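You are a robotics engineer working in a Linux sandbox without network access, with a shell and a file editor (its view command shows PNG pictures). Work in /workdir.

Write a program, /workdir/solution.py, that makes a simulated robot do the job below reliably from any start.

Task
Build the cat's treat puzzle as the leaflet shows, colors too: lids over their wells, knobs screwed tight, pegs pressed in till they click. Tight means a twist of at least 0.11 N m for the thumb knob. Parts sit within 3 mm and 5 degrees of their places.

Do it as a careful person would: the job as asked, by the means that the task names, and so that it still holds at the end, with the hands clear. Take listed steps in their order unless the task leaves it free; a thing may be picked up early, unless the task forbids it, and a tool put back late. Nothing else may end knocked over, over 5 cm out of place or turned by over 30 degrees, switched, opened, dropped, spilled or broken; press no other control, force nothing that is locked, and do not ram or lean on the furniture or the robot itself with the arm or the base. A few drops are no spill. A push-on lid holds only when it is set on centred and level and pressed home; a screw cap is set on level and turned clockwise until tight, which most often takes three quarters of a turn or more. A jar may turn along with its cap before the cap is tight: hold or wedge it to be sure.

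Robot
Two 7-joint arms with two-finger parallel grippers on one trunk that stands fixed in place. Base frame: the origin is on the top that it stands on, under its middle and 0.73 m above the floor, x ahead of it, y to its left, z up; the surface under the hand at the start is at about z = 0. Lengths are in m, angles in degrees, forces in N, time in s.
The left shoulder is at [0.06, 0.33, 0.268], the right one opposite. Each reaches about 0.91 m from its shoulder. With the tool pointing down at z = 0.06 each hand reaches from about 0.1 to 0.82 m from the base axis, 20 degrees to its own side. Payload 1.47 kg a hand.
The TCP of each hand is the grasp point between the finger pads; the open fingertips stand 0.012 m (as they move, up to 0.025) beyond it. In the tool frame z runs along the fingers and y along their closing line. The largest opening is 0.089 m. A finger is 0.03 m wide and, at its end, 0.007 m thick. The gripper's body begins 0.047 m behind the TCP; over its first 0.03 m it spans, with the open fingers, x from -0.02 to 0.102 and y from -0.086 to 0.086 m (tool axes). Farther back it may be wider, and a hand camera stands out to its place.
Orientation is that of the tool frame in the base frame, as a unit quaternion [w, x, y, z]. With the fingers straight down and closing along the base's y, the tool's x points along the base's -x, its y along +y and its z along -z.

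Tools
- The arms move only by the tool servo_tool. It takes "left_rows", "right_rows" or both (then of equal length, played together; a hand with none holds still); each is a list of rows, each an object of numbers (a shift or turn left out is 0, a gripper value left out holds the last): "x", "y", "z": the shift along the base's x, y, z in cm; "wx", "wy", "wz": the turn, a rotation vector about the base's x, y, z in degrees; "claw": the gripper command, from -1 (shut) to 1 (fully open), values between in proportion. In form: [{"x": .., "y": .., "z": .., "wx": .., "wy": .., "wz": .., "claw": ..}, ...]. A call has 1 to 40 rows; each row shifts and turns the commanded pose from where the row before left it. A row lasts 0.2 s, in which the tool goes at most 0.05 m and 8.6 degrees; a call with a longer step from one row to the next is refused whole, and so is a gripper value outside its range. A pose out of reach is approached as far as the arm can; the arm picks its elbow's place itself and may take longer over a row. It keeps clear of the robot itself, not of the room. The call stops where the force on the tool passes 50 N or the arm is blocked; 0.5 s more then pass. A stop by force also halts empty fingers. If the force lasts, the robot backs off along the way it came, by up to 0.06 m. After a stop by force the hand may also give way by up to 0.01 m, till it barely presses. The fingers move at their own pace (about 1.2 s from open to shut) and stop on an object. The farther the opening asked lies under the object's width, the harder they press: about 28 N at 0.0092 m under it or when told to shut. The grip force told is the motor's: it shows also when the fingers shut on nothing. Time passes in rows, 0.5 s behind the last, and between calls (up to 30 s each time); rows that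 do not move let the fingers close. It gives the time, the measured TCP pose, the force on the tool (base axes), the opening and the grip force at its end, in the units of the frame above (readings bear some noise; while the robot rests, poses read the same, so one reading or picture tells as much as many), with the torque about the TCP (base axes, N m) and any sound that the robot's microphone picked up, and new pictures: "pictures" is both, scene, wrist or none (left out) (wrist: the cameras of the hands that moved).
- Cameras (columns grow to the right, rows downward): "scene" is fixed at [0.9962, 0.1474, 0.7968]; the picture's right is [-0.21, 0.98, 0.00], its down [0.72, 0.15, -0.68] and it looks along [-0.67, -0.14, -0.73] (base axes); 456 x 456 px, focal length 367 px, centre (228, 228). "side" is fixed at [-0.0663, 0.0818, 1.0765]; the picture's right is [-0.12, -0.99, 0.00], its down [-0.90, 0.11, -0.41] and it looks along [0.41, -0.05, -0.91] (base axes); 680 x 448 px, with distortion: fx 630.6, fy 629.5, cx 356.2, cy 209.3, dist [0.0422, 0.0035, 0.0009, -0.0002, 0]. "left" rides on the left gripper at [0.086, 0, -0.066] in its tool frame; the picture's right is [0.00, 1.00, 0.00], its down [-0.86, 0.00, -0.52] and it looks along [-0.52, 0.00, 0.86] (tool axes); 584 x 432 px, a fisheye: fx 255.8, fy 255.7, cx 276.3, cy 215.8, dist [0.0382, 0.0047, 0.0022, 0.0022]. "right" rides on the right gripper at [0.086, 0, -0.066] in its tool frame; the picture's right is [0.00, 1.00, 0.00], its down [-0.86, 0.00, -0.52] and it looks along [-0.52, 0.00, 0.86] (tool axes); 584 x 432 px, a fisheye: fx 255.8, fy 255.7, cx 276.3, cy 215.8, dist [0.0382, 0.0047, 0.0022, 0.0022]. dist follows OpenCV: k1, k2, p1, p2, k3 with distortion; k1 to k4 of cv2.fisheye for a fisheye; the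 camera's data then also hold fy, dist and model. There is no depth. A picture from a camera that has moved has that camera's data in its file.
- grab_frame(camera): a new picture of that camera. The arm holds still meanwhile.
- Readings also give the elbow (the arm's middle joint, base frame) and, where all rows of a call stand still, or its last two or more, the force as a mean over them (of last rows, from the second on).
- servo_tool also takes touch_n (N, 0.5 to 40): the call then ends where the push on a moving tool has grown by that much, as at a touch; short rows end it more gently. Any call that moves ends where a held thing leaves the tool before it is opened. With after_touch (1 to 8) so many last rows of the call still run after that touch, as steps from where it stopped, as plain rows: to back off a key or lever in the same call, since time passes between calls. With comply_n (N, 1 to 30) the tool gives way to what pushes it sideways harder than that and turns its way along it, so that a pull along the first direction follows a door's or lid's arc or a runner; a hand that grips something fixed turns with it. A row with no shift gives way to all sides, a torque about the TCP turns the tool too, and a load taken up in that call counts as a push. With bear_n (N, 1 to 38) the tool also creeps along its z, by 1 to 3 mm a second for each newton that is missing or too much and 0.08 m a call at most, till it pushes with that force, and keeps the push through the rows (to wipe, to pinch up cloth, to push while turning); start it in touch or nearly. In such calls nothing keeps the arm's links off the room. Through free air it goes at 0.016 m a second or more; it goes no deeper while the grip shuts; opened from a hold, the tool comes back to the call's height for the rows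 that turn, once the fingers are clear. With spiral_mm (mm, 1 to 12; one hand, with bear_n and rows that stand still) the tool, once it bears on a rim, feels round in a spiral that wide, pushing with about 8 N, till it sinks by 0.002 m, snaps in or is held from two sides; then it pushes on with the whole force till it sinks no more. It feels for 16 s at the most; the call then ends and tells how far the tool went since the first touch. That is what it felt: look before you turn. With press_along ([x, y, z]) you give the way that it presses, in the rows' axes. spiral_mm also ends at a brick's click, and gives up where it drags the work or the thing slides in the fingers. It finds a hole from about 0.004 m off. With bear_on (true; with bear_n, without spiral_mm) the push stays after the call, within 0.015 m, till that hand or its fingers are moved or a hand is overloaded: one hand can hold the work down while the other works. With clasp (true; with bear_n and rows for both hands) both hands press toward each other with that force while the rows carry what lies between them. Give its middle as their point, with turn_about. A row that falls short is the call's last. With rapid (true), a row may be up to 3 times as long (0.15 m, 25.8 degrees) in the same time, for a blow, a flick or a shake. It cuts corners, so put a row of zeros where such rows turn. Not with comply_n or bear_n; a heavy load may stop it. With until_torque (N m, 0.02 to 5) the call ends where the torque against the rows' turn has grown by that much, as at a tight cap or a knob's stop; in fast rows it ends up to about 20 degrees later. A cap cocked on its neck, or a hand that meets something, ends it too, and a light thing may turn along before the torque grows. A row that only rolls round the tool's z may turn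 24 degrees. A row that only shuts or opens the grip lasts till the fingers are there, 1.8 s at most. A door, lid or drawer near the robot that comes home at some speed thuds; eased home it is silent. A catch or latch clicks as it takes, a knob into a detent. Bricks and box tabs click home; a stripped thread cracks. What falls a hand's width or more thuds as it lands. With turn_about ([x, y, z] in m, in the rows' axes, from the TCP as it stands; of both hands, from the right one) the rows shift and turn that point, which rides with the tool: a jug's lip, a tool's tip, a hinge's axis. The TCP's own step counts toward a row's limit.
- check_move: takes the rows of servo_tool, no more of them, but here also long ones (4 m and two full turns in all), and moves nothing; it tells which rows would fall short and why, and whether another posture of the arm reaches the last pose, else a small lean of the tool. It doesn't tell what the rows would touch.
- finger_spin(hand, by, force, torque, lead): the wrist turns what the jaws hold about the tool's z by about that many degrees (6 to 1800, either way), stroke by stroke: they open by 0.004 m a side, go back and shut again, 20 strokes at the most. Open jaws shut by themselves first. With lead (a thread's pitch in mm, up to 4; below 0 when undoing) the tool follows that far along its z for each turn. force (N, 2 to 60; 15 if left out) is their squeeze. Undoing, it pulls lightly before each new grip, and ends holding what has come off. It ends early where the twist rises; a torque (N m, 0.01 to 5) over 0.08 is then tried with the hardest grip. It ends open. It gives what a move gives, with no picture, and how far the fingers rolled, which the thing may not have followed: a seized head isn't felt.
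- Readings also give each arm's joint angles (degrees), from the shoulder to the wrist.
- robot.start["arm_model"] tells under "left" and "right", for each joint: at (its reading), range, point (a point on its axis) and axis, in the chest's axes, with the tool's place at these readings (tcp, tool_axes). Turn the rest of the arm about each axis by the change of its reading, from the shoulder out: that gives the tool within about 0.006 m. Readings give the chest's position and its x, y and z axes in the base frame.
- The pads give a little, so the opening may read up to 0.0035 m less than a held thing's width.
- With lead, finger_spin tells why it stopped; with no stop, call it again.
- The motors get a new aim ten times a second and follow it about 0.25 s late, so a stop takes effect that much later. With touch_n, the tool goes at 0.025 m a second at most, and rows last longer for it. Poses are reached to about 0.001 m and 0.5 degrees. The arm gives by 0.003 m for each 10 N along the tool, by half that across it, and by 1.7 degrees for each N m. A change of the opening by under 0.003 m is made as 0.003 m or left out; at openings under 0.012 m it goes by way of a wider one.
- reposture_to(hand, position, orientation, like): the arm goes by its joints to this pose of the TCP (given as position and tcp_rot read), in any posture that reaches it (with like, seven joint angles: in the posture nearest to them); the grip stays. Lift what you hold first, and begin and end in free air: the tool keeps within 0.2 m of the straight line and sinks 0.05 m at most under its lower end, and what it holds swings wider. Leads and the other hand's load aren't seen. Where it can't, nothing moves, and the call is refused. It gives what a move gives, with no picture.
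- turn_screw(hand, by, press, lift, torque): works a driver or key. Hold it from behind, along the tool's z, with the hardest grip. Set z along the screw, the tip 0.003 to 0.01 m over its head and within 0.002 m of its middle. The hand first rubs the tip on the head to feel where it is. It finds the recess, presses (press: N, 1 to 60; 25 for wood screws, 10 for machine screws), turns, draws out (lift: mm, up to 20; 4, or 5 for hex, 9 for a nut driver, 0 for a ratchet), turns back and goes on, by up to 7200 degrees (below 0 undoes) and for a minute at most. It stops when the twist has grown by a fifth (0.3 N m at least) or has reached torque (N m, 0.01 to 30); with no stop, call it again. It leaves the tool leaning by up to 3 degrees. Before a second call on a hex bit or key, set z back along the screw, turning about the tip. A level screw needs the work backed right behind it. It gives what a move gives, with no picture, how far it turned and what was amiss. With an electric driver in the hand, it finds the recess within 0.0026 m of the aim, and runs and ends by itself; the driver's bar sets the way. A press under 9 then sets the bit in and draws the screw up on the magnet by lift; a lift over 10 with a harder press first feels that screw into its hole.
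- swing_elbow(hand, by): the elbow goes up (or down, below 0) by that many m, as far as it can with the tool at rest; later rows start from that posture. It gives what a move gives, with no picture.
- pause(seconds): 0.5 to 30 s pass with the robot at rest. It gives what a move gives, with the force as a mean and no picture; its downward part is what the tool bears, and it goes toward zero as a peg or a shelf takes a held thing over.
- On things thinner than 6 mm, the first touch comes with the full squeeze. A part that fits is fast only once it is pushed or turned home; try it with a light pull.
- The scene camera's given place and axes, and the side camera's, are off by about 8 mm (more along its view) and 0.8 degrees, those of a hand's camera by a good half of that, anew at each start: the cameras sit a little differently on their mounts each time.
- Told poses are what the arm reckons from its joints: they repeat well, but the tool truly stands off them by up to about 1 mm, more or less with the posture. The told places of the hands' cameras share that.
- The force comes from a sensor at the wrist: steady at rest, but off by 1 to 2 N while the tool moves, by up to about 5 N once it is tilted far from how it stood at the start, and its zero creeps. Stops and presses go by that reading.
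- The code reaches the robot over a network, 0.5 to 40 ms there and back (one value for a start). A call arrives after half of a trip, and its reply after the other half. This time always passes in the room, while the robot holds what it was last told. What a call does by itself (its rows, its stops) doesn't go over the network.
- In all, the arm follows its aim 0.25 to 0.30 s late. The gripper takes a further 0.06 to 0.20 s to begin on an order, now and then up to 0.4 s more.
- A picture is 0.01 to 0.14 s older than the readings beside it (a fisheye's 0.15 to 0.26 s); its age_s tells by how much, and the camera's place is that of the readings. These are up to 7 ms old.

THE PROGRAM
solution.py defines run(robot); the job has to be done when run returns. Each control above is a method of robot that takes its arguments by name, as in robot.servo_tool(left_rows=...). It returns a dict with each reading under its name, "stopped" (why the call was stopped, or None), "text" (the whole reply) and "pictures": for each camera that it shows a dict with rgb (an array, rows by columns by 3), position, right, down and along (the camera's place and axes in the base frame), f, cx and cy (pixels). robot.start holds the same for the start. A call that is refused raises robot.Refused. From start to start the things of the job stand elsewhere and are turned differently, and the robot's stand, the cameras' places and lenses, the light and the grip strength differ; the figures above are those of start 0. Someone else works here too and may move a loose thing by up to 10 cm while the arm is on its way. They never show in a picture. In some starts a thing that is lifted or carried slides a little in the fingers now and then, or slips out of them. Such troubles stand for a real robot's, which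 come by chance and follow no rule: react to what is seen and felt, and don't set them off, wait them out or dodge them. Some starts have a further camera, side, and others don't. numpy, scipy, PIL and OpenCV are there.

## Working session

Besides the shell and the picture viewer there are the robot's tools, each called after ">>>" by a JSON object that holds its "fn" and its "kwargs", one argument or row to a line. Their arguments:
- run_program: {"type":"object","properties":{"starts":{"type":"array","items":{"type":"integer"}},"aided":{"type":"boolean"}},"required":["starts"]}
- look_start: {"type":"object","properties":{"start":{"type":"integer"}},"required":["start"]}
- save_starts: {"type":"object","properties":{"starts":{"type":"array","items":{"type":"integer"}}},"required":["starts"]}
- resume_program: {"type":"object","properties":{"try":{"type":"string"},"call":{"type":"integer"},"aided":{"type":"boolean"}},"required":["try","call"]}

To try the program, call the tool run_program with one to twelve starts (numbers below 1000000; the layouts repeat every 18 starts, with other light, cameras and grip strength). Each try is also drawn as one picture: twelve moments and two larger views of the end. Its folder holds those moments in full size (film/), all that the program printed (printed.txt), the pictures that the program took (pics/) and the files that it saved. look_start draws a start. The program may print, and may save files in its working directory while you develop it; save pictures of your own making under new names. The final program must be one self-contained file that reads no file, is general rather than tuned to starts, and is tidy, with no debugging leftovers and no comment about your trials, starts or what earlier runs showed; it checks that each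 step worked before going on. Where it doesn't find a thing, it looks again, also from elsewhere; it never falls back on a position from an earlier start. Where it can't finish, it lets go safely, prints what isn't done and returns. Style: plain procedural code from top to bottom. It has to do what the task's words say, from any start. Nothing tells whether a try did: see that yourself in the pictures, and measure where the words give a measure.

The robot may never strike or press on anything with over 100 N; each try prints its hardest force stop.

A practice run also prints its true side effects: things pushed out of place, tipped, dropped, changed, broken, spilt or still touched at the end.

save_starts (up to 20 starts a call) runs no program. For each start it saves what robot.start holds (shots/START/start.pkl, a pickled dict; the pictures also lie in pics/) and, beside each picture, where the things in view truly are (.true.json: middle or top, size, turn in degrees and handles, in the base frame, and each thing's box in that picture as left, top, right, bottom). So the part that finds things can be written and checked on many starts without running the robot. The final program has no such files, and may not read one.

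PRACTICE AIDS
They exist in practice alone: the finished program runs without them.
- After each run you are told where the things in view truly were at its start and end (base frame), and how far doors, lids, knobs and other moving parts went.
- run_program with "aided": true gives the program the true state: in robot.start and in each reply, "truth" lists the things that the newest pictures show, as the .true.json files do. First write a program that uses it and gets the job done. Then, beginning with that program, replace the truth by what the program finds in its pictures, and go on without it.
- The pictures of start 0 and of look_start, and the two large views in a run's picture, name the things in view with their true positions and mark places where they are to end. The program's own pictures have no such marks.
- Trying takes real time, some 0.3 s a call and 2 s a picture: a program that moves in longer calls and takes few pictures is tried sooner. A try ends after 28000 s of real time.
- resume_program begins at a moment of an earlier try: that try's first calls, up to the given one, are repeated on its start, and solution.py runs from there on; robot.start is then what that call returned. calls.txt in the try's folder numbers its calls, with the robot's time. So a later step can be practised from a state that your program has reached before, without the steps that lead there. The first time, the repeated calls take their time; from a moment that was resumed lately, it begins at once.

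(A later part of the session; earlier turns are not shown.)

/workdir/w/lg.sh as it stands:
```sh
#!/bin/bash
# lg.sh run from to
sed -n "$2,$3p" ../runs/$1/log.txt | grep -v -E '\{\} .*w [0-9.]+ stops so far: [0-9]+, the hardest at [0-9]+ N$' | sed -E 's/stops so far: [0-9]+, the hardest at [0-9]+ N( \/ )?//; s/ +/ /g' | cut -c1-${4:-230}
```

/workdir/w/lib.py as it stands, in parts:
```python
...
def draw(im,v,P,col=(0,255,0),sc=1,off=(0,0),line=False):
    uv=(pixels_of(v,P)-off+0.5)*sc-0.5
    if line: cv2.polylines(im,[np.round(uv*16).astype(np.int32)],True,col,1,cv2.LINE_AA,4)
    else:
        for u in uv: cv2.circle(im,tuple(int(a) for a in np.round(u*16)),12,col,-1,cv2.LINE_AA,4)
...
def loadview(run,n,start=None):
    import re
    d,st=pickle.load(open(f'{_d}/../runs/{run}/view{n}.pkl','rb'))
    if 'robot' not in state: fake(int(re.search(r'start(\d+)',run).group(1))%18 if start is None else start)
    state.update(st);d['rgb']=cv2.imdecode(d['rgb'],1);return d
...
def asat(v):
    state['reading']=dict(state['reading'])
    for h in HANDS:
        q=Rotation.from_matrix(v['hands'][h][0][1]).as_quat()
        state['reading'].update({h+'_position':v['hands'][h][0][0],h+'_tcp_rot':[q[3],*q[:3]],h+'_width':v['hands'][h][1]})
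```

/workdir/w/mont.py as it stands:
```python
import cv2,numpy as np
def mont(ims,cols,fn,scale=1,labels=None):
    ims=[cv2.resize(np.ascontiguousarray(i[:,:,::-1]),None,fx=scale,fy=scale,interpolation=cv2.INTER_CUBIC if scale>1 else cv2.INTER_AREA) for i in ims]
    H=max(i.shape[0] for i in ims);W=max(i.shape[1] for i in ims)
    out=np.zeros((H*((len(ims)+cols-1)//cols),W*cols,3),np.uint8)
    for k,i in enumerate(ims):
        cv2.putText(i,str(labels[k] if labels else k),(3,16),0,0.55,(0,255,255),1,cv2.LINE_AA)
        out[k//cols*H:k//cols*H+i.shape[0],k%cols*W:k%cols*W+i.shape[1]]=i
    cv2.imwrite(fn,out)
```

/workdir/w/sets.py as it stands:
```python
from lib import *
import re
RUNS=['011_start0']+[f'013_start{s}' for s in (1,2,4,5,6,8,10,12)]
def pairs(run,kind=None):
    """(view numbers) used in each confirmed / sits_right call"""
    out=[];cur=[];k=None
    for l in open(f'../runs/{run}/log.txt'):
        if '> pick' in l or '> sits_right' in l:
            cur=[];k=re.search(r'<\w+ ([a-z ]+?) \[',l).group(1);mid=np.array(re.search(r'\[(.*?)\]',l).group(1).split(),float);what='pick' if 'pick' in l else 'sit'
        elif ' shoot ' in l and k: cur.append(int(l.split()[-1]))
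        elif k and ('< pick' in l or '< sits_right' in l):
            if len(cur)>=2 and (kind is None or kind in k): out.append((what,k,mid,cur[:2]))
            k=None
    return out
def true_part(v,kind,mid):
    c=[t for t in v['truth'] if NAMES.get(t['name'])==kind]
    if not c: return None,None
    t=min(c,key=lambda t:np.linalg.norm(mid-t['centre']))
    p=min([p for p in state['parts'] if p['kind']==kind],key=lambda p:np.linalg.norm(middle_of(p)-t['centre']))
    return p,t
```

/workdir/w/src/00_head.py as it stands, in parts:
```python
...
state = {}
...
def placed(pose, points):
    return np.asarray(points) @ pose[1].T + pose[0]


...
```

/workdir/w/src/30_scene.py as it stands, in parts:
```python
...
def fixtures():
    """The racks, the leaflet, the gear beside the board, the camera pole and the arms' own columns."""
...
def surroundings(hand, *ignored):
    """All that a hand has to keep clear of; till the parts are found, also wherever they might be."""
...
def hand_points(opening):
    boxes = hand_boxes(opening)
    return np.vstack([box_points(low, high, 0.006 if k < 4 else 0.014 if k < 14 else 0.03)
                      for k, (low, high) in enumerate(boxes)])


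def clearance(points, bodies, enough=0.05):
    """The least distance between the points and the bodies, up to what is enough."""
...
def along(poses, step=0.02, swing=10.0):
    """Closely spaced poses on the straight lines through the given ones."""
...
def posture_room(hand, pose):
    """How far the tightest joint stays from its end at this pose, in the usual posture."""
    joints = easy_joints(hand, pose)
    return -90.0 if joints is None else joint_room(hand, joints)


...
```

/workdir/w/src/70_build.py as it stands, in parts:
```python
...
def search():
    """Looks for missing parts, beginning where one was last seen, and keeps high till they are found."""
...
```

View /workdir/w/v.png

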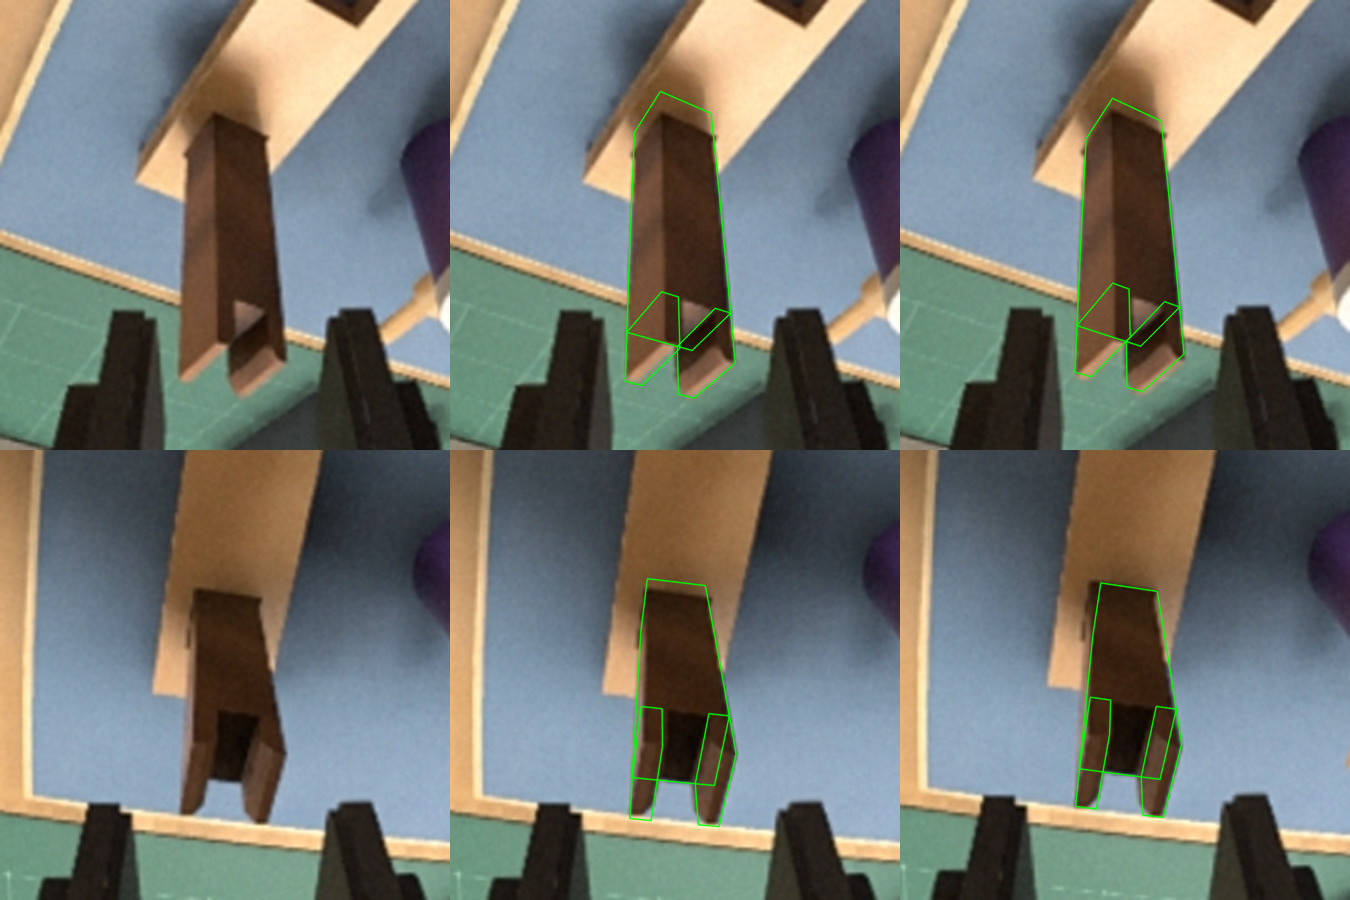

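```bash
cd /workdir/w; ./lg.sh 013_start6 400 460 250 | grep -E "SHORT|pick|put_down|servo|best_grasp" | cut -c1-250; cat > t49.py <<'E'
from lib import *
ims=[]
for n in (61,62):
    v=loadview('013_start8',n);asat(v);im=np.ascontiguousarray(cv2.resize(v['rgb'],None,fx=1.15,fy=1.15))
    for b in fixtures()[:4]:
        (c,R),h,_=b
        for ax in range(3):
            for s1 in(1,-1):
                for s2 in(1,-1):
                    P=np.zeros((30,3));P[:,ax]=np.linspace(-1,1,30);P[:,(ax+1)%3]=s1;P[:,(ax+2)%3]=s2
                    draw(im,v,placed((c,R),P*h),(255,0,0),1.15)
    ims.append(im)
mont(ims,2,'v.png',1,['61','62'])
E
python3 t49.py
```

```text
 230 661.4 best_grasp left <yellow cup [0.1969 0.3161 0.0281] tilt0.9 yaw12.5> <move w0.042 c1.99 room10.0 op0.054> [[0.2088 0.3089 0.06 ] tilt35.7 yaw147.1]
 231 669.6 > pick (left,<yellow cup [0.1969 0.3161 0.0281] tilt0.9 yaw12.5>,<step cup yellow [-0.062 0.02 -0.014]>,<move w0.042 c1.99 room10.0 op0.054>)
 234 674.9 best_grasp left <yellow cup [0.1958 0.3158 0.0277] tilt2.2 yaw13.0> <move w0.042 c1.91 room10.0 op0.054> [[0.2085 0.3085 0.0593] tilt37.0 yaw147.3]
 237 680.8 best_grasp left <yellow cup [0.1962 0.3159 0.0281] tilt1.9 yaw9.8> <move w0.042 c1.89 room10.0 op0.054> [[0.2083 0.3081 0.0598] tilt36.6 yaw144.0]
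 241 687.0 * servo_tool left {'touch_n': 4} [0.2082 0.3083 0.061 ] F [ 1.4 -0.5 0.7] w 0.054 
 243 690.0 < pick <move w0.042 c1.89 room10.0 op0.054> cpu1.7 
 243 690.0 > put_down (left)
 244 697.6 * servo_tool left {} [ 0.2817 -0.1215 0.3458] F [ 1.3 -0.4 0.4] w 0.0412 left hand out of reach, approached as far as the arm can: row 31 (row 31: the arm is stretched; short by 0.021 m and 0.0 degrees)
 245 699.6 travel SHORT left [[ 0.2921 -0.1778 0.0761] tilt34.8 yaw145.0] [[ 0.282 -0.1208 0.2357] tilt34.9 yaw145.0] [ 39.9 38.4 27.6 66.7 0.9 108.9 31.7]
 246 701.9 * servo_tool left {} [ 0.2816 -0.1215 0.346 ] F [ 1.2 -0.5 0.5] w 0.0412 left hand out of reach, approached as far as the arm can: row 7 (row 7: the arm is stretched; short by 0.01 m and 0.0 degrees)
 246 701.9 travel SHORT left [[ 0.3121 -0.1778 0.0761] tilt34.8 yaw145.0] [[ 0.2816 -0.1215 0.346 ] tilt34.9 yaw144.8] [ 49.8 51.5 27.1 23.6 -0.4 137. 37.5]
 247 703.2 * servo_tool left {} [ 0.2821 -0.1218 0.3447] F [ 1. -0.5 0.4] w 0.0412 left hand out of reach, approached as far as the arm can: row 2 (row 2: the arm is stretched; short by 0.009 m and 0.0 degrees)
 247 703.2 travel SHORT left [[ 0.3321 -0.1778 0.0761] tilt34.8 yaw145.0] [[ 0.2821 -0.1218 0.3447] tilt34.9 yaw144.8] [ 49.3 50.8 27.2 25.1 -0.4 136.2 37.4]
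 248 711.9 * servo_tool left {'touch_n': 4} [ 0.2822 -0.1217 0.1844] F [ 1.1 -0.4 0.6] w 0.0412 
 249 714.6 * servo_tool left {'touch_n': 4} [ 0.2822 -0.1214 0.1444] F [ 1. -0.4 0.3] w 0.0412 
 251 717.6 < put_down None cpu1.1 
 251 717.6 best_grasp right <yellow cup [ 0.2712 -0.1137 0.1109] tilt0.1 yaw9.7> <move w0.042 c1.77 room6.3 op0.054> [[ 0.2679 -0.1064 0.1424] tilt20.0 yaw-65.2]
 252 723.2 > pick (right,<yellow cup [ 0.2712 -0.1137 0.1109] tilt0.1 yaw9.7>,<step cup yellow [-0.062 0.02 -0.014]>,<move w0.042 c1.77 room6.3 op0.054>)
 255 727.8 < pick None cpu0.3 
 255 727.8 best_grasp right <yellow cup [ 0.2702 -0.1317 0.0307] tilt91.2 yaw5.1> <pass w0.042 c0.71 room2.8 op0.054> [[ 0.2689 -0.1172 0.0477] tilt1.2 yaw-84.8]
 255 727.8 > pick (right,<yellow cup [ 0.2702 -0.1317 0.0307] tilt91.2 yaw5.1>,<step cup yellow [-0.062 0.02 -0.014]>,<pass w0.042 c0.71 room2.8 op0.054>)
 258 733.1 best_grasp right <yellow cup [ 0.2699 -0.1323 0.0296] tilt89.7 yaw4.3> <pass w0.042 c0.45 room4.1 op0.054> [[ 0.2688 -0.1174 0.0462] tilt0.3 yaw-85.7]
 261 737.9 best_grasp right <yellow cup [ 0.2702 -0.1325 0.0299] tilt90.0 yaw4.4> <pass w0.042 c0.42 room4.1 op0.054> [[ 0.2691 -0.1176 0.0466] tilt0.0 yaw-85.6]
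 265 744.2 * servo_tool right {'touch_n': 4} [ 0.2695 -0.1178 0.0467] F [-0.2 -0.4 -0.2] w 0.054 
 267 748.0 < pick <pass w0.042 c0.42 room4.1 op0.054> cpu0.5 
 268 754.4 * servo_tool right {} [ 0.3549 -0.2257 0.2071] F [-0.2 -0.2 -0.5] w 0.0416 right hand out of reach, approached as far as the arm can: row 28 (row 28: joint 2, 7 at its end (1 is at the shoulder); short by 0.008 m and 7.0 degrees)
 268 754.4 travel SHORT right [[ 0.3754 -0.2518 0.0964] tilt55.1 yaw74.2] [[ 0.3549 -0.2257 0.2071] tilt50.3 yaw31.9] [ 54.1 -115.1 -81.1 171.7 -74.3 67. -175.4]
```

View /workdir/w/v.png

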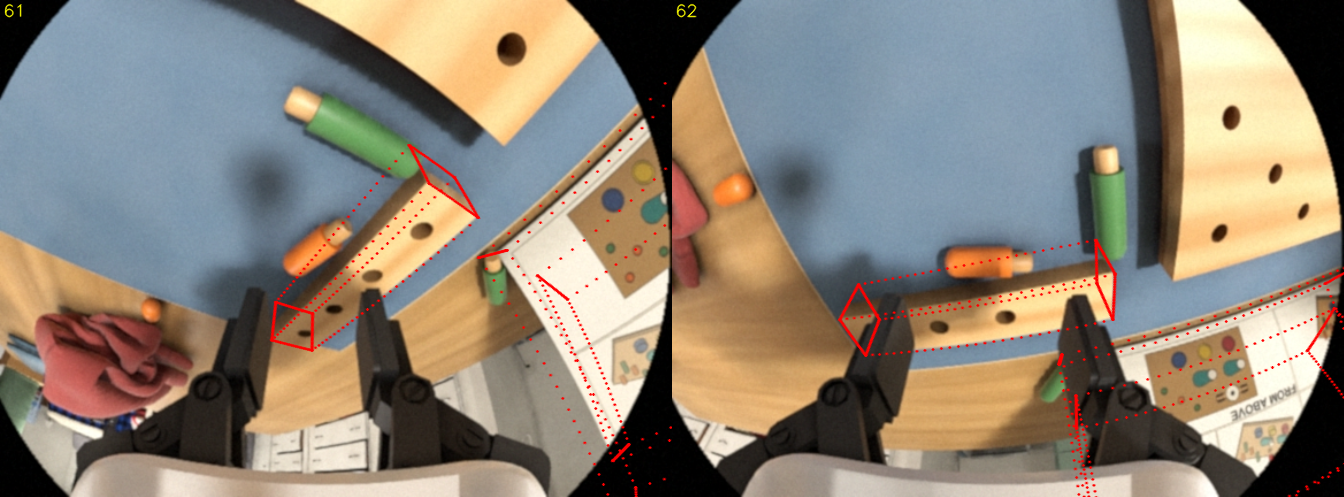

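```bash
cd /workdir/w; grep -n "shoot left" ../runs/013_start6/log.txt | sed -n '12,20p' | tr '\n' ';'; echo; cat > t50.py <<'E'
from lib import *
v=loadview('013_start6',51);asat(v)
print(v['call'],v['hands'])
cup=[p for p in state['parts'] if p['colour']=='yellow'][0]
tool=(np.array([0.2082,0.3083,0.086]),v['hands']['left'][0][1])
pts=hand_points(0.042);B=surroundings('left',cup)
for h in np.arange(0.086,0.36,0.03):
    p=(np.array([0.2082,0.3083,h]),tool[1]);q=(np.array([0.2921,-0.1778,h]),tool[1])
    c=[(min(clearance(placed(x,pts),[b],0.05) for x in along([p,q])),k) for k,b in enumerate(B)]
    print(round(h,3),[(round(a,3),k,B[k][0][0].round(2)) for a,k in sorted(c)[:2]],round(posture_room('left',p)),round(posture_room('left',q)))
E
python3 t50.py; grep -h "ODD\|SHORT" ../runs/013_start*/log.txt | awk '{print $4,$5}' | sort | uniq -c; grep -h "out of reach" ../runs/013_start*/log.txt | sed -E 's/.*approached as far as the arm can: //' | cut -c1-110
```

```text
475: 275  776.1     shoot left 56;484: 286  800.4       shoot left 57;513: 294  810.6       shoot left 58;514: 297  815.2       shoot left 59;525: 300  820.8     shoot left 60;530: 303  826.1     shoot left 61;541: 311  843.6       shoot left 62;570: 319  853.3       shoot left 63;571: 322  857.5       shoot left 64;
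237 {'left': ((array([0.2397, 0.2893, 0.1067]), array([[ 0.6713, -0.5322, -0.5158],
       [-0.4367, -0.8464,  0.3048],
       [-0.5988,  0.0207, -0.8006]])), 0.054), 'right': ((array([ 0.4203, -0.4003,  0.2992]), array([[ 0.0057,  1.    ,  0.0014],
       [ 1.    , -0.0057,  0.0042],
       [ 0.0042,  0.0014, -1.    ]])), 0.05)}
0.086 [(np.float64(0.003), 47, array([0.3 , 0.15, 0.04])), (np.float64(0.003), 27, array([0.37, 0.08, 0.06]))] 20 58
0.116 [(np.float64(-0.004), 61, array([ 0.42, -0.31,  0.37])), (np.float64(0.024), 27, array([0.37, 0.08, 0.06]))] 22 55
0.146 [(np.float64(-0.014), 61, array([ 0.42, -0.31,  0.37])), (np.float64(0.042), 58, array([ 0.42, -0.4 ,  0.37]))] 25 52
0.176 [(np.float64(-0.015), 61, array([ 0.42, -0.31,  0.37])), (np.float64(0.033), 59, array([ 0.42, -0.4 ,  0.45]))] 28 47
0.206 [(np.float64(-0.011), 61, array([ 0.42, -0.31,  0.37])), (np.float64(0.029), 59, array([ 0.42, -0.4 ,  0.45]))] 31 39
0.236 [(np.float64(-0.011), 61, array([ 0.42, -0.31,  0.37])), (np.float64(0.029), 59, array([ 0.42, -0.4 ,  0.45]))] 35 -90
0.266 [(np.float64(0.001), 61, array([ 0.42, -0.31,  0.37])), (np.float64(0.029), 59, array([ 0.42, -0.4 ,  0.45]))] 39 -90
0.296 [(np.float64(0.019), 62, array([ 0.42, -0.4 ,  0.55])), (np.float64(0.022), 61, array([ 0.42, -0.31,  0.37]))] 44 -90
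0.326 [(np.float64(0.02), 62, array([ 0.42, -0.4 ,  0.55])), (np.float64(0.022), 61, array([ 0.42, -0.31,  0.37]))] 49 -90
0.356 [(np.float64(0.02), 62, array([ 0.42, -0.4 ,  0.55])), (np.float64(0.02), 61, array([ 0.42, -0.31,  0.37]))] 54 -90
     93 ODD left
     95 ODD right
      5 SHORT left
      7 SHORT right
row 3 (row 3: the arm is stretched; short by 0.008 m and 0.0 degrees)
row 8 (row 8: joint 1 at its end (1 is at the shoulder); short by 0.014 m and 8.0 degrees)
row 13 (row 13: the arm is stretched; short by 0.003 m and 2.0 degrees)
row 31 (row 31: the arm is stretched; short by 0.021 m and 0.0 degrees)
row 7 (row 7: the arm is stretched; short by 0.01 m and 0.0 degrees)
row 2 (row 2: the arm is stretched; short by 0.009 m and 0.0 degrees)
row 28 (row 28: joint 2, 7 at its end (1 is at the shoulder); short by 0.008 m and 7.0 degrees)
row 13 (row 13: the arm is stretched; short by 0.003 m and 2.0 degrees)
row 13 (row 13: the arm is stretched; short by 0.004 m and 1.0 degrees)
```

```bash
cd /workdir/w; python3 - <<'E'
import re,collections,sys
sys.path.insert(0,'.')
from sets import *
H=collections.defaultdict(list)
for run in RUNS:
    cur=None
    for l in open(f'../runs/{run}/log.txt'):
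        if '> lower_in' in l: k=re.search(r'<step ([a-z ]+) \w+ \[',l).group(1);cur=[];sp=''
        elif cur is not None and 'height_over' in l: cur.append(float(l.split()[-1]))
        elif cur is not None and 'spiral' in l: sp='S'
        elif cur is not None and '< lower_in' in l:
            H[k].append(f"{cur[1]}"+(f">{sp}{cur[-1]}" if abs(cur[1]-cur[-1])>0.5 or sp else ''));cur=None
for k in H: print(k,' '.join(H[k]))
for run in RUNS:
    n=max(int(f[4:-4]) for f in os.listdir(f'../runs/{run}') if f.startswith('view'))
    out={}
    for m in range(n,n-14,-1):
        v=loadview(run,m);b=[t for t in v['truth'] if t['name']=='puzzle base']
        for t in v['truth']:
            if t['name']=='swivel lid' and b: out.setdefault(round(t['centre'][1],2),(t['yaw']-b[0]['yaw'],(np.array(t['centre'])-b[0]['centre']).round(3)[:2].tolist()))
    print(run,list(out.values()), [int(x) for x in re.findall(r'rolled:? (\d+)',open(f'../runs/{run}/log.txt').read())])
E
./lg.sh 013_start1 100 124 200 | grep -v fitted_acr; sed -n 239p ../runs/013_start8/log.txt | cut -c1-700
```

```text
lid -0.3 0.4 5.2 -0.1 -0.2 0.8 20.4>-1.2 0.1 -0.3 -0.0 11.8>0.1 -0.1 -0.5 0.2 -0.0 22.4>0.4 0.1 -0.4 0.4
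knob 8.1 7.2 6.5 7.3 8.0 7.5 6.9 8.3 6.8 7.0 7.1 7.1 8.8>S8.2 7.5 7.8 9.8>7.5 7.1 7.0
cup 0.3 0.5 -0.1 0.8 0.7 0.0 0.6 0.5 0.9 14.3>2.1 0.8 2.0>1.2 0.6 0.2 1.4 0.0 0.7 0.4 -0.0 0.4 0.3 0.8 1.8 0.5 0.6 1.0 0.7
short peg 8.8>S3.8 7.3 6.6>5.1 9.5>5.8 4.9 9.6>3.0 7.7>4.6 6.4 8.3>5.3 8.0>5.1 9.3>5.4 8.8>4.5 5.8 8.4>6.0 8.6>5.5 -0.6 10.3>6.5 5.7 7.1>5.6
tall peg 5.7 6.6 8.0>6.2 9.8>6.7 7.4 7.9>6.2 7.9>4.0 5.7 3.0 12.5>S7.3 4.3 9.5>4.6 7.9>5.7 8.7>4.5 7.4>4.8 6.7>5.5 6.7>0.5 6.0 8.6>6.7 7.9>5.8
post 2.8>S3.5 0.6 0.4 0.1 1.2 1.4 -0.7 0.7 10.4>-1.8 -0.4 0.7 -0.8 10.0>S-4.3 12.0>-0.8 -1.6 -2.4 0.6 1.1 12.7>0.8 12.2>S-1.9
drum 1.1 1.0 0.9 -0.1 0.8 0.3 1.8>-4.6 2.3>-5.9 0.5 1.0 0.7
011_start0 [(0.0, [0.002, 0.001]), (1.0, [0.002, 0.098])] [900, 900, 349, 900, 900, 333]
013_start1 [(0.0, [0.002, 0.098]), (0.0, [0.002, 0.001])] [571, 900, 679, 900, 900, 349]
013_start2 [(0.0, [0.003, 0.001]), (0.0, [0.002, 0.098])] [900, 900, 349, 900, 900, 329]
013_start4 [(-1.0, [0.001, 0.001]), (0.0, [0.002, 0.098])] [900, 900, 349, 900, 900, 459]
013_start5 [(0.0, [0.002, 0.098]), (-1.0, [0.002, 0.0])] [900, 900, 348, 900, 900, 328]
013_start6 [(0.0, [0.002, 0.097]), (0.0, [0.002, 0.001])] [900, 900, 350, 900, 900, 330]
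013_start8 [(0.0, [0.002, 0.002]), (0.0, [0.0, 0.099])] [900, 900, 347, 900, 900, 362]
013_start10 [(-1.0, [0.002, 0.099]), (0.0, [0.003, 0.002])] [900, 900, 324, 900, 900, 321]
013_start12 [(0.0, [0.002, 0.098]), (0.0, [0.002, 0.001])] [900, 900, 339, 900, 900, 354]
 78 118.8 height_over 27.5
 79 121.5 * servo_tool right {'touch_n': 4} [0.3164 0.0863 0.0647] F [0. 0. 0.8] w 0.0413 stopped in row 10 (right hand): TOUCH
 79 121.5 height_over 5.2
 79 121.5 > push (right,10)
 80 122.4 p [0.3164 0.0862 0.0646] [-1. -0.7 6.6]
 81 123.3 p [0.3163 0.0862 0.0644] [-2.2 -1.6 12.2]
 82 124.5 p [0.3162 0.0862 0.0645] [-2.2 -0.1 0.9]
 82 124.5 < push None cpu0.0 
 82 124.5 height_over 5.0
 82 124.5 height_over 5.0
 82 124.5 < lower_in True cpu0.0 
 84 127.7 > sits_right (right,<teal lid [0.3166 0.0977 0.0402] tilt0.1 yaw89.8>)
 86 129.0 shoot right 23
 87 132.2 travel ODD right [123. 30.9 -61.7 118.6 16.2 48.2 -96.1] [ 81.3167 16.3269 -16.251 118.8566 -14.1295 47.8008 -74.6615]
 89 133.5 shoot right 24
 89 133.5 rims [221, 231] of [234, 261]
 89 133.5 measure_base True [ 0.3145 -0.0004 0.0343] [ 0. -0.06 -0.13]
 89 133.5 fit sits_right [0.53 0.14] moved [-0.4 -0.9 0.2] [-0. -0. -0.4]
 89 133.5 fit <genexpr> [0.77 0.58] moved [-0.3 -0.1 7.3] [10.6 1. -0.8]
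 92 138.1 shoot right 25
 92 138.1 rims [181, 255, 190] of [234, 261, 204]
 92 138.1 measure_base True [0.3145 0. 0.0344] [ 0.04 0.11 -0.14]
 92 138.1 fit sits_right [0.5 0.14 0.12] moved [-0.4 -0.7 0.4] [-0.1 -0. -0.5]
 92 138.1 fit <genexpr> [0.6 0.26 0.48] moved [-0.3 0.3 7.1] [ 9.2 1.2 -0.6]
 92 138.1 < sits_right False cpu0.5 
 150  261.1       * servo_tool right {'bear_n': 10, 'press_along': [0, 0, -1], 'spiral_mm': 4} [0.3639 0.1667 0.0844] F [6.9 9.3 4.1] w 0.0281 the right tool went since the first touch: [-0.003, -0.0051, -0.0004]
```

```bash
cd /workdir/w && ls && wc -l src/*.py && cat src/00_head.py src/05_kinds.py src/10_arm.py
```

```text
a.py
b.py
ba.py
base.py
cal0.pkl
cal_all.pkl
data0.pkl
data12.pkl
data5.pkl
dev_collect.py
dev_e1.py
dev_e2.py
dev_e3.py
dev_e4.py
dev_log.py
dev_r8.py
dev_res.py
e1.py
ed.py
ev.sh
fing.pkl
geo.py
grips.py
kin.py
lg.sh
lib.py
mk.sh
mont.py
o1
o2
sets.py
shapefit.py
src
src_v1
t1.py
t10.py
t11.py
t12.py
t13.py
t14.py
t15.py
t2.py
t20.py
t21.py
t22.py
t23.py
t24.py
t25.py
t26.py
t27.py
t28.py
t29.py
t3.py
t30.py
t31.py
t32.py
t33.py
t4.py
t40.py
t41.py
t42.py
t43.py
t44.py
t45.py
t46.py
t47.py
t48.py
t49.py
t5.py
t50.py
t6.py
t7.py
t8.py
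t9.py
v.png
v0.png
v12.png
v2.png
v5.png
v_cup.png
v_drum.png
v_knob.png
v_lid.png
v_post.png
vs.pkl
  177 src/00_head.py
   90 src/05_kinds.py
  153 src/10_arm.py
  209 src/20_cam.py
  244 src/30_scene.py
  225 src/40_parts.py
  185 src/45_find.py
   54 src/50_leaflet.py
  309 src/60_grasp.py
  229 src/70_build.py
 1875 total
"""Builds the cat's treat puzzle in the order of its leaflet.

The hand cameras are calibrated on the holes of the puzzle base. Each part is then found by its
colour, measured by fitting its shape to two pictures, gripped where the hand is clear, measured
again between the fingers, set in by touch and checked. Pegs lie on their sides, so one hand picks
them up and passes them head first to the other, which presses them in.

Lengths are in m and angles in degrees. A pose is a pair (position, rotation matrix).
"""
import contextlib
import functools
import itertools

import cv2
import numpy as np
from scipy.optimize import least_squares
from scipy.spatial.transform import Rotation

HANDS = ("left", "right")
OTHER = {"left": "right", "right": "left"}
SIDE = {"left": 1.0, "right": -1.0}
UP = np.array([0.0, 0.0, 1.0])
DOWN = np.diag([-1.0, 1.0, -1.0])
FULL_OPENING = 0.0888
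CAMERA_IN_TOOL = np.array([0.086, 0.0, -0.066])
CAMERA_TURN = Rotation.from_euler("ZX", [90, -31.2], degrees=True).as_matrix()
CAMERA_AXIS = CAMERA_TURN[:, 2]

# The puzzle base, about the middle of its top: x away from the robot, y to the left.
BASE_THICKNESS = 0.025
STUD_HEIGHT = 0.024
THREAD_START = 0.020
KNOB_SEAT = 0.013
WELL_DEPTH = 0.014
CLICK_TRAVEL = 0.005
SOCKETS = [(0.068, 0.112), (0.068, 0.032)]
PEG_HOLES = [(0.072, -0.040), (0.072, -0.120), (0.040, -0.080), (0.005, -0.120)]
LID_WELLS = [(0.002, 0.082), (0.002, -0.015)]
STUDS = [(0.002, 0.122), (0.002, 0.025)]
CUP_WELLS = [(-0.062, 0.100), (-0.062, 0.020), (-0.062, -0.060)]
BASE = (np.array([0.100, 0.150]),
        [(xy, 0.0103, "square") for xy in SOCKETS] + [(xy, 0.0062, "round") for xy in PEG_HOLES]
        + [(xy, 0.0158, "round") for xy in LID_WELLS] + [(xy, 0.0216, "round") for xy in CUP_WELLS])

# The project board and what belongs to it, about the middle of its mat.
MAT_HALF = np.array([0.185, 0.400])
MAT_THICKNESS = 0.009
RACK = (np.array([0.020, 0.0925]), [((0.0, y), 0.0066, "round") for y in (-0.0675, -0.0225, 0.0225, 0.0675)])
RACK_TOP = np.array([0.115, -0.2825, 0.017])
STAND_HALF = np.array([0.020, 0.065])
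STAND_TOP = np.array([0.115, 0.265, 0.017])
LEAFLET_FOOT = np.array([0.2, 0.0, -0.008])
LEAFLET_LEAN = 29.6
TALLEST_LOOSE = 0.105
PLAN_MIDDLE = np.array([0.0, -0.10, 0.045])
PLAN_SCALE = 0.348

LEAST_SCORE = 0.3
LEAST_EDGES = 25
LEAST_ROOM = 0.0015
ROUTE_ROOM = 0.018
SHOULDER_ROOM = 0.27
FLOOR_CREDIT = 0.004
STAND_OFF = 0.06
HOVER = 0.012
TOUCH = 4
ARM_GIVE = 0.00025
PUSH_STEP = 0.003
SEATING_FORCE = 10
CLICK_FORCE = 41
KNOB_TORQUE = 0.16
KNOB_LEAD = 0.00125
ATTEMPTS = 8
LEVEL_SLACK = (0.02, 0.02, 0.0004, 0.3, 0.3, 30)

state = {}


# ---------------------------------------------------------------- geometry

def unit(v):
    return v / (np.linalg.norm(v, axis=-1, keepdims=True) + 1e-12)


def turn(*degrees):
    """The rotation matrix of a rotation vector."""
    return cv2.Rodrigues(np.radians(np.array(degrees, float).ravel()))[0]


def turn_between(first, second):
    """The rotation vector that takes one orientation to another."""
    return np.degrees(Rotation.from_matrix(second @ first.T).as_rotvec())


def heading(v):
    return np.degrees(np.arctan2(v[1], v[0]))


def tilt_of(axis):
    return np.degrees(np.arccos(np.clip(axis[2], -1, 1)))


def wrapped(angle, period=360.0):
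    return (angle + period / 2) % period - period / 2


def pointing(yaw, pitch=0.0):
    """Fingers down, turned by yaw; a positive pitch lowers the camera's side of the hand."""
    return turn(0, 0, yaw) @ turn(0, -pitch, 0) @ DOWN


def placed(pose, points):
    return np.asarray(points) @ pose[1].T + pose[0]


def chained(outer, inner):
    return placed(outer, inner[0]), outer[1] @ inner[1]


def inverse(pose):
    return -pose[1].T @ pose[0], pose[1].T


def shifted(pose, by):
    return pose[0] + by, pose[1]


def nudged(pose, change):
    """The pose shifted by change[:3] and turned about its own origin by change[3:] (radians)."""
    return pose[0] + change[:3], cv2.Rodrigues(np.array(change[3:6], float))[0] @ pose[1]


def ring(radius, z=0.0, count=36, centre=(0.0, 0.0)):
    t = np.arange(count) * 2 * np.pi / count
    return np.c_[centre[0] + radius * np.cos(t), centre[1] + radius * np.sin(t), np.full(count, z)]


def box_points(low, high, spacing):
    """Points on the faces of a box."""
    axes = [np.linspace(min(a, b), max(a, b), 2 + int(abs(b - a) / spacing)) for a, b in zip(low, high)]
    grid = np.stack(np.meshgrid(*axes, indexing="ij"), -1)
    outer = np.ones(grid.shape[:3], bool)
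    outer[1:-1, 1:-1, 1:-1] = False
    return grid[outer]


def lathe(*profile):
    """Points of a round body about z, from pairs of radius and height."""
    return np.vstack([ring(radius, z) for radius, z in profile])


def rod(radius, start, end, z):
    """Points of a round bar along x."""
    return lathe((radius, start), (radius, end))[:, [2, 0, 1]] + [0, 0, z]


def fingertip(opening):
    """How far the fingertips stand beyond the TCP."""
    return 0.025 - 0.0547 + np.sqrt(0.0547 ** 2 - ((opening - 0.018) / 2) ** 2)


def hand_boxes(opening):
    """The gripper as boxes (low corner, high corner) in the tool frame; the fingers come first."""
    tip, inner, outer = fingertip(opening), opening / 2, 0.053 + 0.39 * opening
    middle = (inner + 0.02 + outer) / 2
    finger = [((-0.015, inner, tip - 0.045), (0.015, inner + 0.007, tip)),
              ((-0.008, inner + 0.007, tip - 0.045), (0.008, inner + 0.014, tip - 0.011)),
              ((-0.016, inner + 0.001, tip - 0.065), (0.016, inner + 0.020, tip - 0.037)),
              ((-0.009, inner + 0.020, -0.075), (0.009, middle, tip - 0.048)),
              ((-0.009, middle, -0.080), (0.009, outer, tip - 0.062))]
    boxes = [(np.array(low) * [1, s, 1], np.array(high) * [1, s, 1]) for low, high in finger for s in (1, -1)]
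    body = [((-0.027, -0.056, -0.100), (0.027, 0.056, -0.045)), ((-0.040, -0.053, -0.200), (0.040, 0.053, -0.100)),
            ((-0.060, -0.025, -0.122), (-0.030, 0.025, -0.080)), ((0.072, -0.017, -0.100), (0.110, 0.017, -0.050)),
            ((-0.050, -0.050, -0.295), (0.050, 0.050, -0.200))]
    return boxes + [(np.array(low), np.array(high)) for low, high in body]


# ---------------------------------------------------------------- the parts
# A part's frame has its origin under the part and z up as it is built in.
#   colours: one for each part of the kind        area: about what a camera sees of that colour
#   pieces:  convex, each with its colour (None: the part's own)
#   holes:   rims (middle, radius) round a dark inside
#   solids:  (middle, half sizes, round) for tests of clearance and sight
#   rests:   the ways it can lie, the usual one first, each with the yaws to try
#   turns:   the yaws that leave it the same      alike: turns of it that look nearly the same
#   holds:   grasps from above: (yaws, the point between the fingertips, width, cost)
#   waists:  where along it the fingers of a hand that passes it on may sit

TENON = 0.012
LID_HOLE = 0.040
FORK_FLOOR = 0.085
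FORK_DEPTH = 0.015
AXLE_HEIGHT = 0.050
AXLE_RADIUS = 0.004
COLLAR_RADIUS = 0.008
GLOSSY = ("red", "yellow", "wood")
UPRIGHT, ON_SIDE, ON_HEAD = np.eye(3), turn(90, 0, 0), turn(180, 0, 0)
ALL_ROUND, HALF_ROUND = range(0, 360, 15), range(0, 180, 15)


def peg_kind(length, colour, waists):
    head = [(0.002 + 0.007 * np.cos(a), length - 0.007 + 0.007 * np.sin(a)) for a in np.radians([0, 22, 45, 68, 90])]
    return {"colours": [colour] * 2, "area": 0.018 * (length - TENON), "height": length, "width": 0.018,
            "pieces": [(None, lathe((0.009, TENON), *head)),
                       ("wood", lathe((0.005, 0), (0.006, 0.0015), (0.006, TENON)))],
            "holes": [],
            "solids": [((0, 0, (length + TENON) / 2 - 0.001), (0.009, 0.009, (length - TENON) / 2 - 0.001), True),
                       ((0, 0, length / 2), (0.006, 0.006, length / 2), True)],
            "rests": [(ON_SIDE, ALL_ROUND), (UPRIGHT, [0])], "turns": ALL_ROUND, "alike": [],
            "holds": [(ALL_ROUND, (0, 0, length - 0.020), 0.018, 0)], "waists": waists}


KINDS = {
    "lid": {
        "colours": ["teal"] * 2, "area": 0.0024, "height": 0.012, "width": 0.042,
        "pieces": [(None, np.vstack([ring(radius, z, 48, (x, 0)) for radius, x in ((0.0209, 0), (0.0129, LID_HOLE))
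                                     for z in (0, 0.012)]))],
        "holes": [((LID_HOLE, 0, 0.012), 0.0048)],
        "solids": [((share * LID_HOLE, 0, 0.006), (0.021 - share * 0.008,) * 2 + (0.006,), True)
                   for share in np.linspace(0, 1, 4)],
        "rests": [(UPRIGHT, ALL_ROUND)], "turns": [0], "alike": [],
        "holds": [([0, 180], (0.004, 0, 0.002), 0.042, 0), ([0, 180], (-0.008, 0, 0.002), 0.042, 0.3),
                  ([90, 270], (0.016, 0, 0.002), 0.074, 0.2)], "waists": []},
    "knob": {
        "colours": ["white"] * 2, "area": 0.0008, "height": 0.020, "width": 0.028,
        "pieces": [(None, lathe((0.014, 0), (0.014, 0.018), (0.0134, 0.020)))],
        "holes": [],
        "solids": [((0, 0, 0.010), (0.014, 0.014, 0.010), True)],
        "rests": [(UPRIGHT, [0])], "turns": ALL_ROUND, "alike": [],
        "holds": [(ALL_ROUND, (0, 0, 0.005), 0.028, 0)], "waists": []},
    "cup": {
        "colours": ["red", "yellow", "blue"], "area": 0.0019, "height": 0.038, "width": 0.042,
        "pieces": [(None, lathe((0.0209, 0), (0.0209, 0.036))), (None, lathe((0.0222, 0.0375), (0.0222, 0.0378)))],
        "holes": [((0, 0, 0.0378), 0.0171)],
        "solids": [((0, 0, 0.019), (0.021, 0.021, 0.019), True)],
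        "rests": [(UPRIGHT, [0]), (ON_SIDE, ALL_ROUND)], "turns": ALL_ROUND, "alike": [],
        "holds": [(ALL_ROUND, (0, 0, 0.023), 0.042, 0)], "waists": [0.004]},
    "short peg": peg_kind(0.050, "orange", [0.012, 0.008]),
    "tall peg": peg_kind(0.067, "green", [0.028, 0.020, 0.012]),
    "post": {
        "colours": ["brown"] * 2, "area": 0.0015, "height": 0.100, "width": 0.020,
        "pieces": [(None, box_points((-0.01, -0.01, 0), (0.01, 0.01, FORK_FLOOR), 1))]
        + [(None, box_points((-0.01, s * 0.0053, FORK_FLOOR), (0.01, s * 0.01, 0.100), 1)) for s in (1, -1)],
        "holes": [],
        "solids": [((0, 0, FORK_FLOOR / 2), (0.01, 0.01, FORK_FLOOR / 2), False)]
        + [((0, s * 0.0077, 0.0925), (0.01, 0.0023, 0.0075), False) for s in (1, -1)],
        "rests": [(UPRIGHT, HALF_ROUND), (ON_SIDE, ALL_ROUND), (turn(0, 90, 0), ALL_ROUND)],
        "turns": [0, 180], "alike": [turn(0, 0, 90)],
        "holds": [([0, 90, 180, 270], (0, 0, 0.066), 0.020, 0)], "waists": [0.045, 0.030]},
    "drum": {
        "colours": ["white"], "area": 0.0015, "height": 0.0705, "width": 0.042,
        "pieces": [(None, lathe((0.0208, 0.062), (0.0208, 0.0705))), ("purple", lathe((0.0198, 0), (0.0198, 0.062)))]
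        + [("wood", rod(AXLE_RADIUS, s * 0.0286, s * 0.053, AXLE_HEIGHT)) for s in (1, -1)]
        + [("wood", rod(COLLAR_RADIUS, s * 0.020, s * 0.0286, AXLE_HEIGHT)) for s in (1, -1)],
        "holes": [((0, 0, 0.0705), 0.0054)],
        "solids": [((0, 0, 0.031), (0.020, 0.020, 0.031), True), ((0, 0, 0.0662), (0.021, 0.021, 0.0043), True),
                   ((0, 0, AXLE_HEIGHT), (0.053, 0.003, 0.003), False)],
        "rests": [(UPRIGHT, HALF_ROUND), (ON_SIDE, ALL_ROUND)], "turns": [0, 180],
        "alike": [turn(0, 0, yaw) for yaw in range(20, 180, 20)],
        "holds": [([0, 180], (0, 0, 0.046), 0.042, 0), ([20, 160, 200, 340], (0, 0, 0.046), 0.042, 0.2)],
        "waists": [0.022]},
}
for shape in KINDS.values():
    shape["outline"] = np.vstack([points[::1 + len(points) // 40] for _, points in shape["pieces"]])
    shape["middle"] = (shape["outline"].min(0) + shape["outline"].max(0)) / 2


# ---------------------------------------------------------------- arms

def command(name, **arguments):
    """Calls a control of the robot, and keeps its readings and what it heard."""
    reply = getattr(state["robot"], name)(**arguments)
    if "left_position" in reply:
        state["reading"] = reply
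    state["heard"] += "".join(line for line in reply["text"].splitlines() if line.startswith("heard"))
    return reply


def reading(hand, name):
    return np.array(state["reading"][f"{hand}_{name}"], float)


def tool_pose(hand):
    w, x, y, z = reading(hand, "tcp_rot")
    return reading(hand, "position"), Rotation.from_quat([x, y, z, w]).as_matrix()


def opening_of(hand):
    return float(reading(hand, "width"))


def claw_for(opening):
    return float(np.clip(2 * opening / FULL_OPENING - 1, -1, 1))


def arm_at(hand, joints):
    """The tool's pose, and a point and the axis of each joint, for these joint angles."""
    model = state["robot"].start["arm_model"][hand]
    frame, points, axes = state["chest"], [], []
    for point, axis, angle in zip(model["point"], model["axis"], np.asarray(joints) - model["at"]):
        point, axis = np.array(point), unit(np.array(axis))
        points.append(placed(frame, point))
        axes.append(frame[1] @ axis)
        rotation = turn(axis * angle)
        frame = chained(frame, (point - rotation @ point, rotation))
    return chained(frame, (np.array(model["tcp"]), np.array(model["tool_axes"]).T)), np.array(points), np.array(axes)


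def joint_room(hand, joints):
    """How far the tightest joint is from an end of its range, or the wrist from being stretched straight."""
    limits = np.array(state["robot"].start["arm_model"][hand]["range"])
    return float(min((joints - limits[:, 0]).min(), (limits[:, 1] - joints).min(), joints[5] - 8))


def joints_for(hand, pose, seed):
    """Joint angles near the seed that reach the pose, the last one wound into its range, or None."""
    joints = np.array(seed, float)
    for _ in range(40):
        tool, points, axes = arm_at(hand, joints)
        error = np.r_[pose[0] - tool[0], 0.25 * np.radians(turn_between(tool[1], pose[1]))]
        if np.linalg.norm(error) < 5e-4:
            joints[6] = wrapped(joints[6])
            return joints
        jacobian = np.c_[np.cross(axes, tool[0] - points), 0.25 * axes].T
        step = np.degrees(jacobian.T @ np.linalg.solve(jacobian @ jacobian.T + 2e-4 * np.eye(6), error))
        joints += step * min(1.0, 25.0 / np.abs(step).max())
    return None


def easy_joints(hand, pose):
    """The posture with the elbow up that reaches the pose, or None."""
    shoulder = arm_at(hand, np.zeros(7))[1][0]
    wrist = placed(pose, [0, 0, -0.247])
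    bearing = -SIDE[hand] * heading(wrist - shoulder)
    seed = np.array([bearing + 15, -10, -15, 130, 0, 60, 0.0])
    tool, _, axes = arm_at(hand, seed)
    x = tool[1].T @ pose[1][:, 0]
    seed[6] = np.sign(axes[6] @ tool[1][:, 2]) * heading(x)
    return joints_for(hand, pose, seed)


def as_row(shift, rotation):
    return dict(zip(("x", "y", "z", "wx", "wy", "wz"), map(float, np.r_[100 * shift, rotation])))


def rows_through(poses, step=0.03, swing=7.0, ease=True):
    """Rows along straight lines through the poses, slower at both ends of each line."""
    rows = []
    for start, end in zip(poses, poses[1:]):
        shift, rotation = end[0] - start[0], turn_between(start[1], end[1])
        count = int(np.ceil(max(np.linalg.norm(shift) / step, np.linalg.norm(rotation) / swing, 1e-6)))
        shares = np.r_[0.5, np.ones(count - 1), 0.5] if ease and count > 1 else np.ones(count)
        rows += [as_row(shift * share, rotation * share) for share in shares / shares.sum()]
    return rows


def play(hand, rows, **options):
    """Runs any number of rows; tells why they stopped early, or None."""
    for first in range(0, len(rows), 40):
        stopped = command("servo_tool", **{f"{hand}_rows": rows[first:first + 40]}, **options)["stopped"]
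        if stopped:
            return stopped
    return None


def move(hand, *poses, step=0.03, swing=7.0, opening=None, **options):
    rows = rows_through([tool_pose(hand), *poses], step, swing, ease="touch_n" not in options)
    if opening is not None:
        rows[0]["claw"] = claw_for(opening)
    return play(hand, rows, **options)


def settle(hand, pose):
    """Goes to a pose nearby and takes out what the arm misses it by."""
    for _ in range(3):
        if move(hand, pose, step=0.01, swing=4.0) or near(hand, pose, 0.0004, 0.4):
            break


def near(hand, pose, shift=0.004, rotation=2.0):
    here = tool_pose(hand)
    return np.linalg.norm(here[0] - pose[0]) < shift and np.linalg.norm(turn_between(here[1], pose[1])) < rotation


def backed(pose, distance):
    """The pose drawn back along the fingers."""
    return shifted(pose, -distance * pose[1][:, 2])


def set_opening(hand, opening):
    command("servo_tool", **{f"{hand}_rows": [{"claw": claw_for(opening)}]})


def push(hand, force):
    """Presses straight down in steps, till the force is reached or something has clicked home, and eases off.

    Under such a load the arm gives way outward, so each step leans in, and takes out what is left of that.
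    """
    start, rest = tool_pose(hand)[0], reading(hand, "contact_force")
    inward = unit((state["shoulder"][hand] - start) * [1, 1, 0])
    aim, load = start, np.zeros(3)
    while load[2] < (SEATING_FORCE if "snap" in state["heard"] else force) and start[2] - aim[2] < 0.05:
        step = (start - tool_pose(hand)[0] + ARM_GIVE * load) * [1, 1, 0] + PUSH_STEP * (0.4 * inward - UP)
        if play(hand, [as_row(step, np.zeros(3))]):
            return
        aim, load = aim + step, reading(hand, "contact_force") - rest
    play(hand, [as_row((tool_pose(hand)[0] - aim) / 3, np.zeros(3))] * 3)


def winding(hand, start, end, joints):
    """Poses from start to end that turn the hand the way its last joint allows."""
    goal = easy_joints(hand, end)
    if goal is None:
        return [end]
    count = 1 + int(np.abs(goal - joints).max() / 100)
    between = [(start[0] + share * (end[0] - start[0]), arm_at(hand, joints + share * (goal - joints))[0][1])
               for share in np.arange(1, count) / count]
    return between + [end]
```

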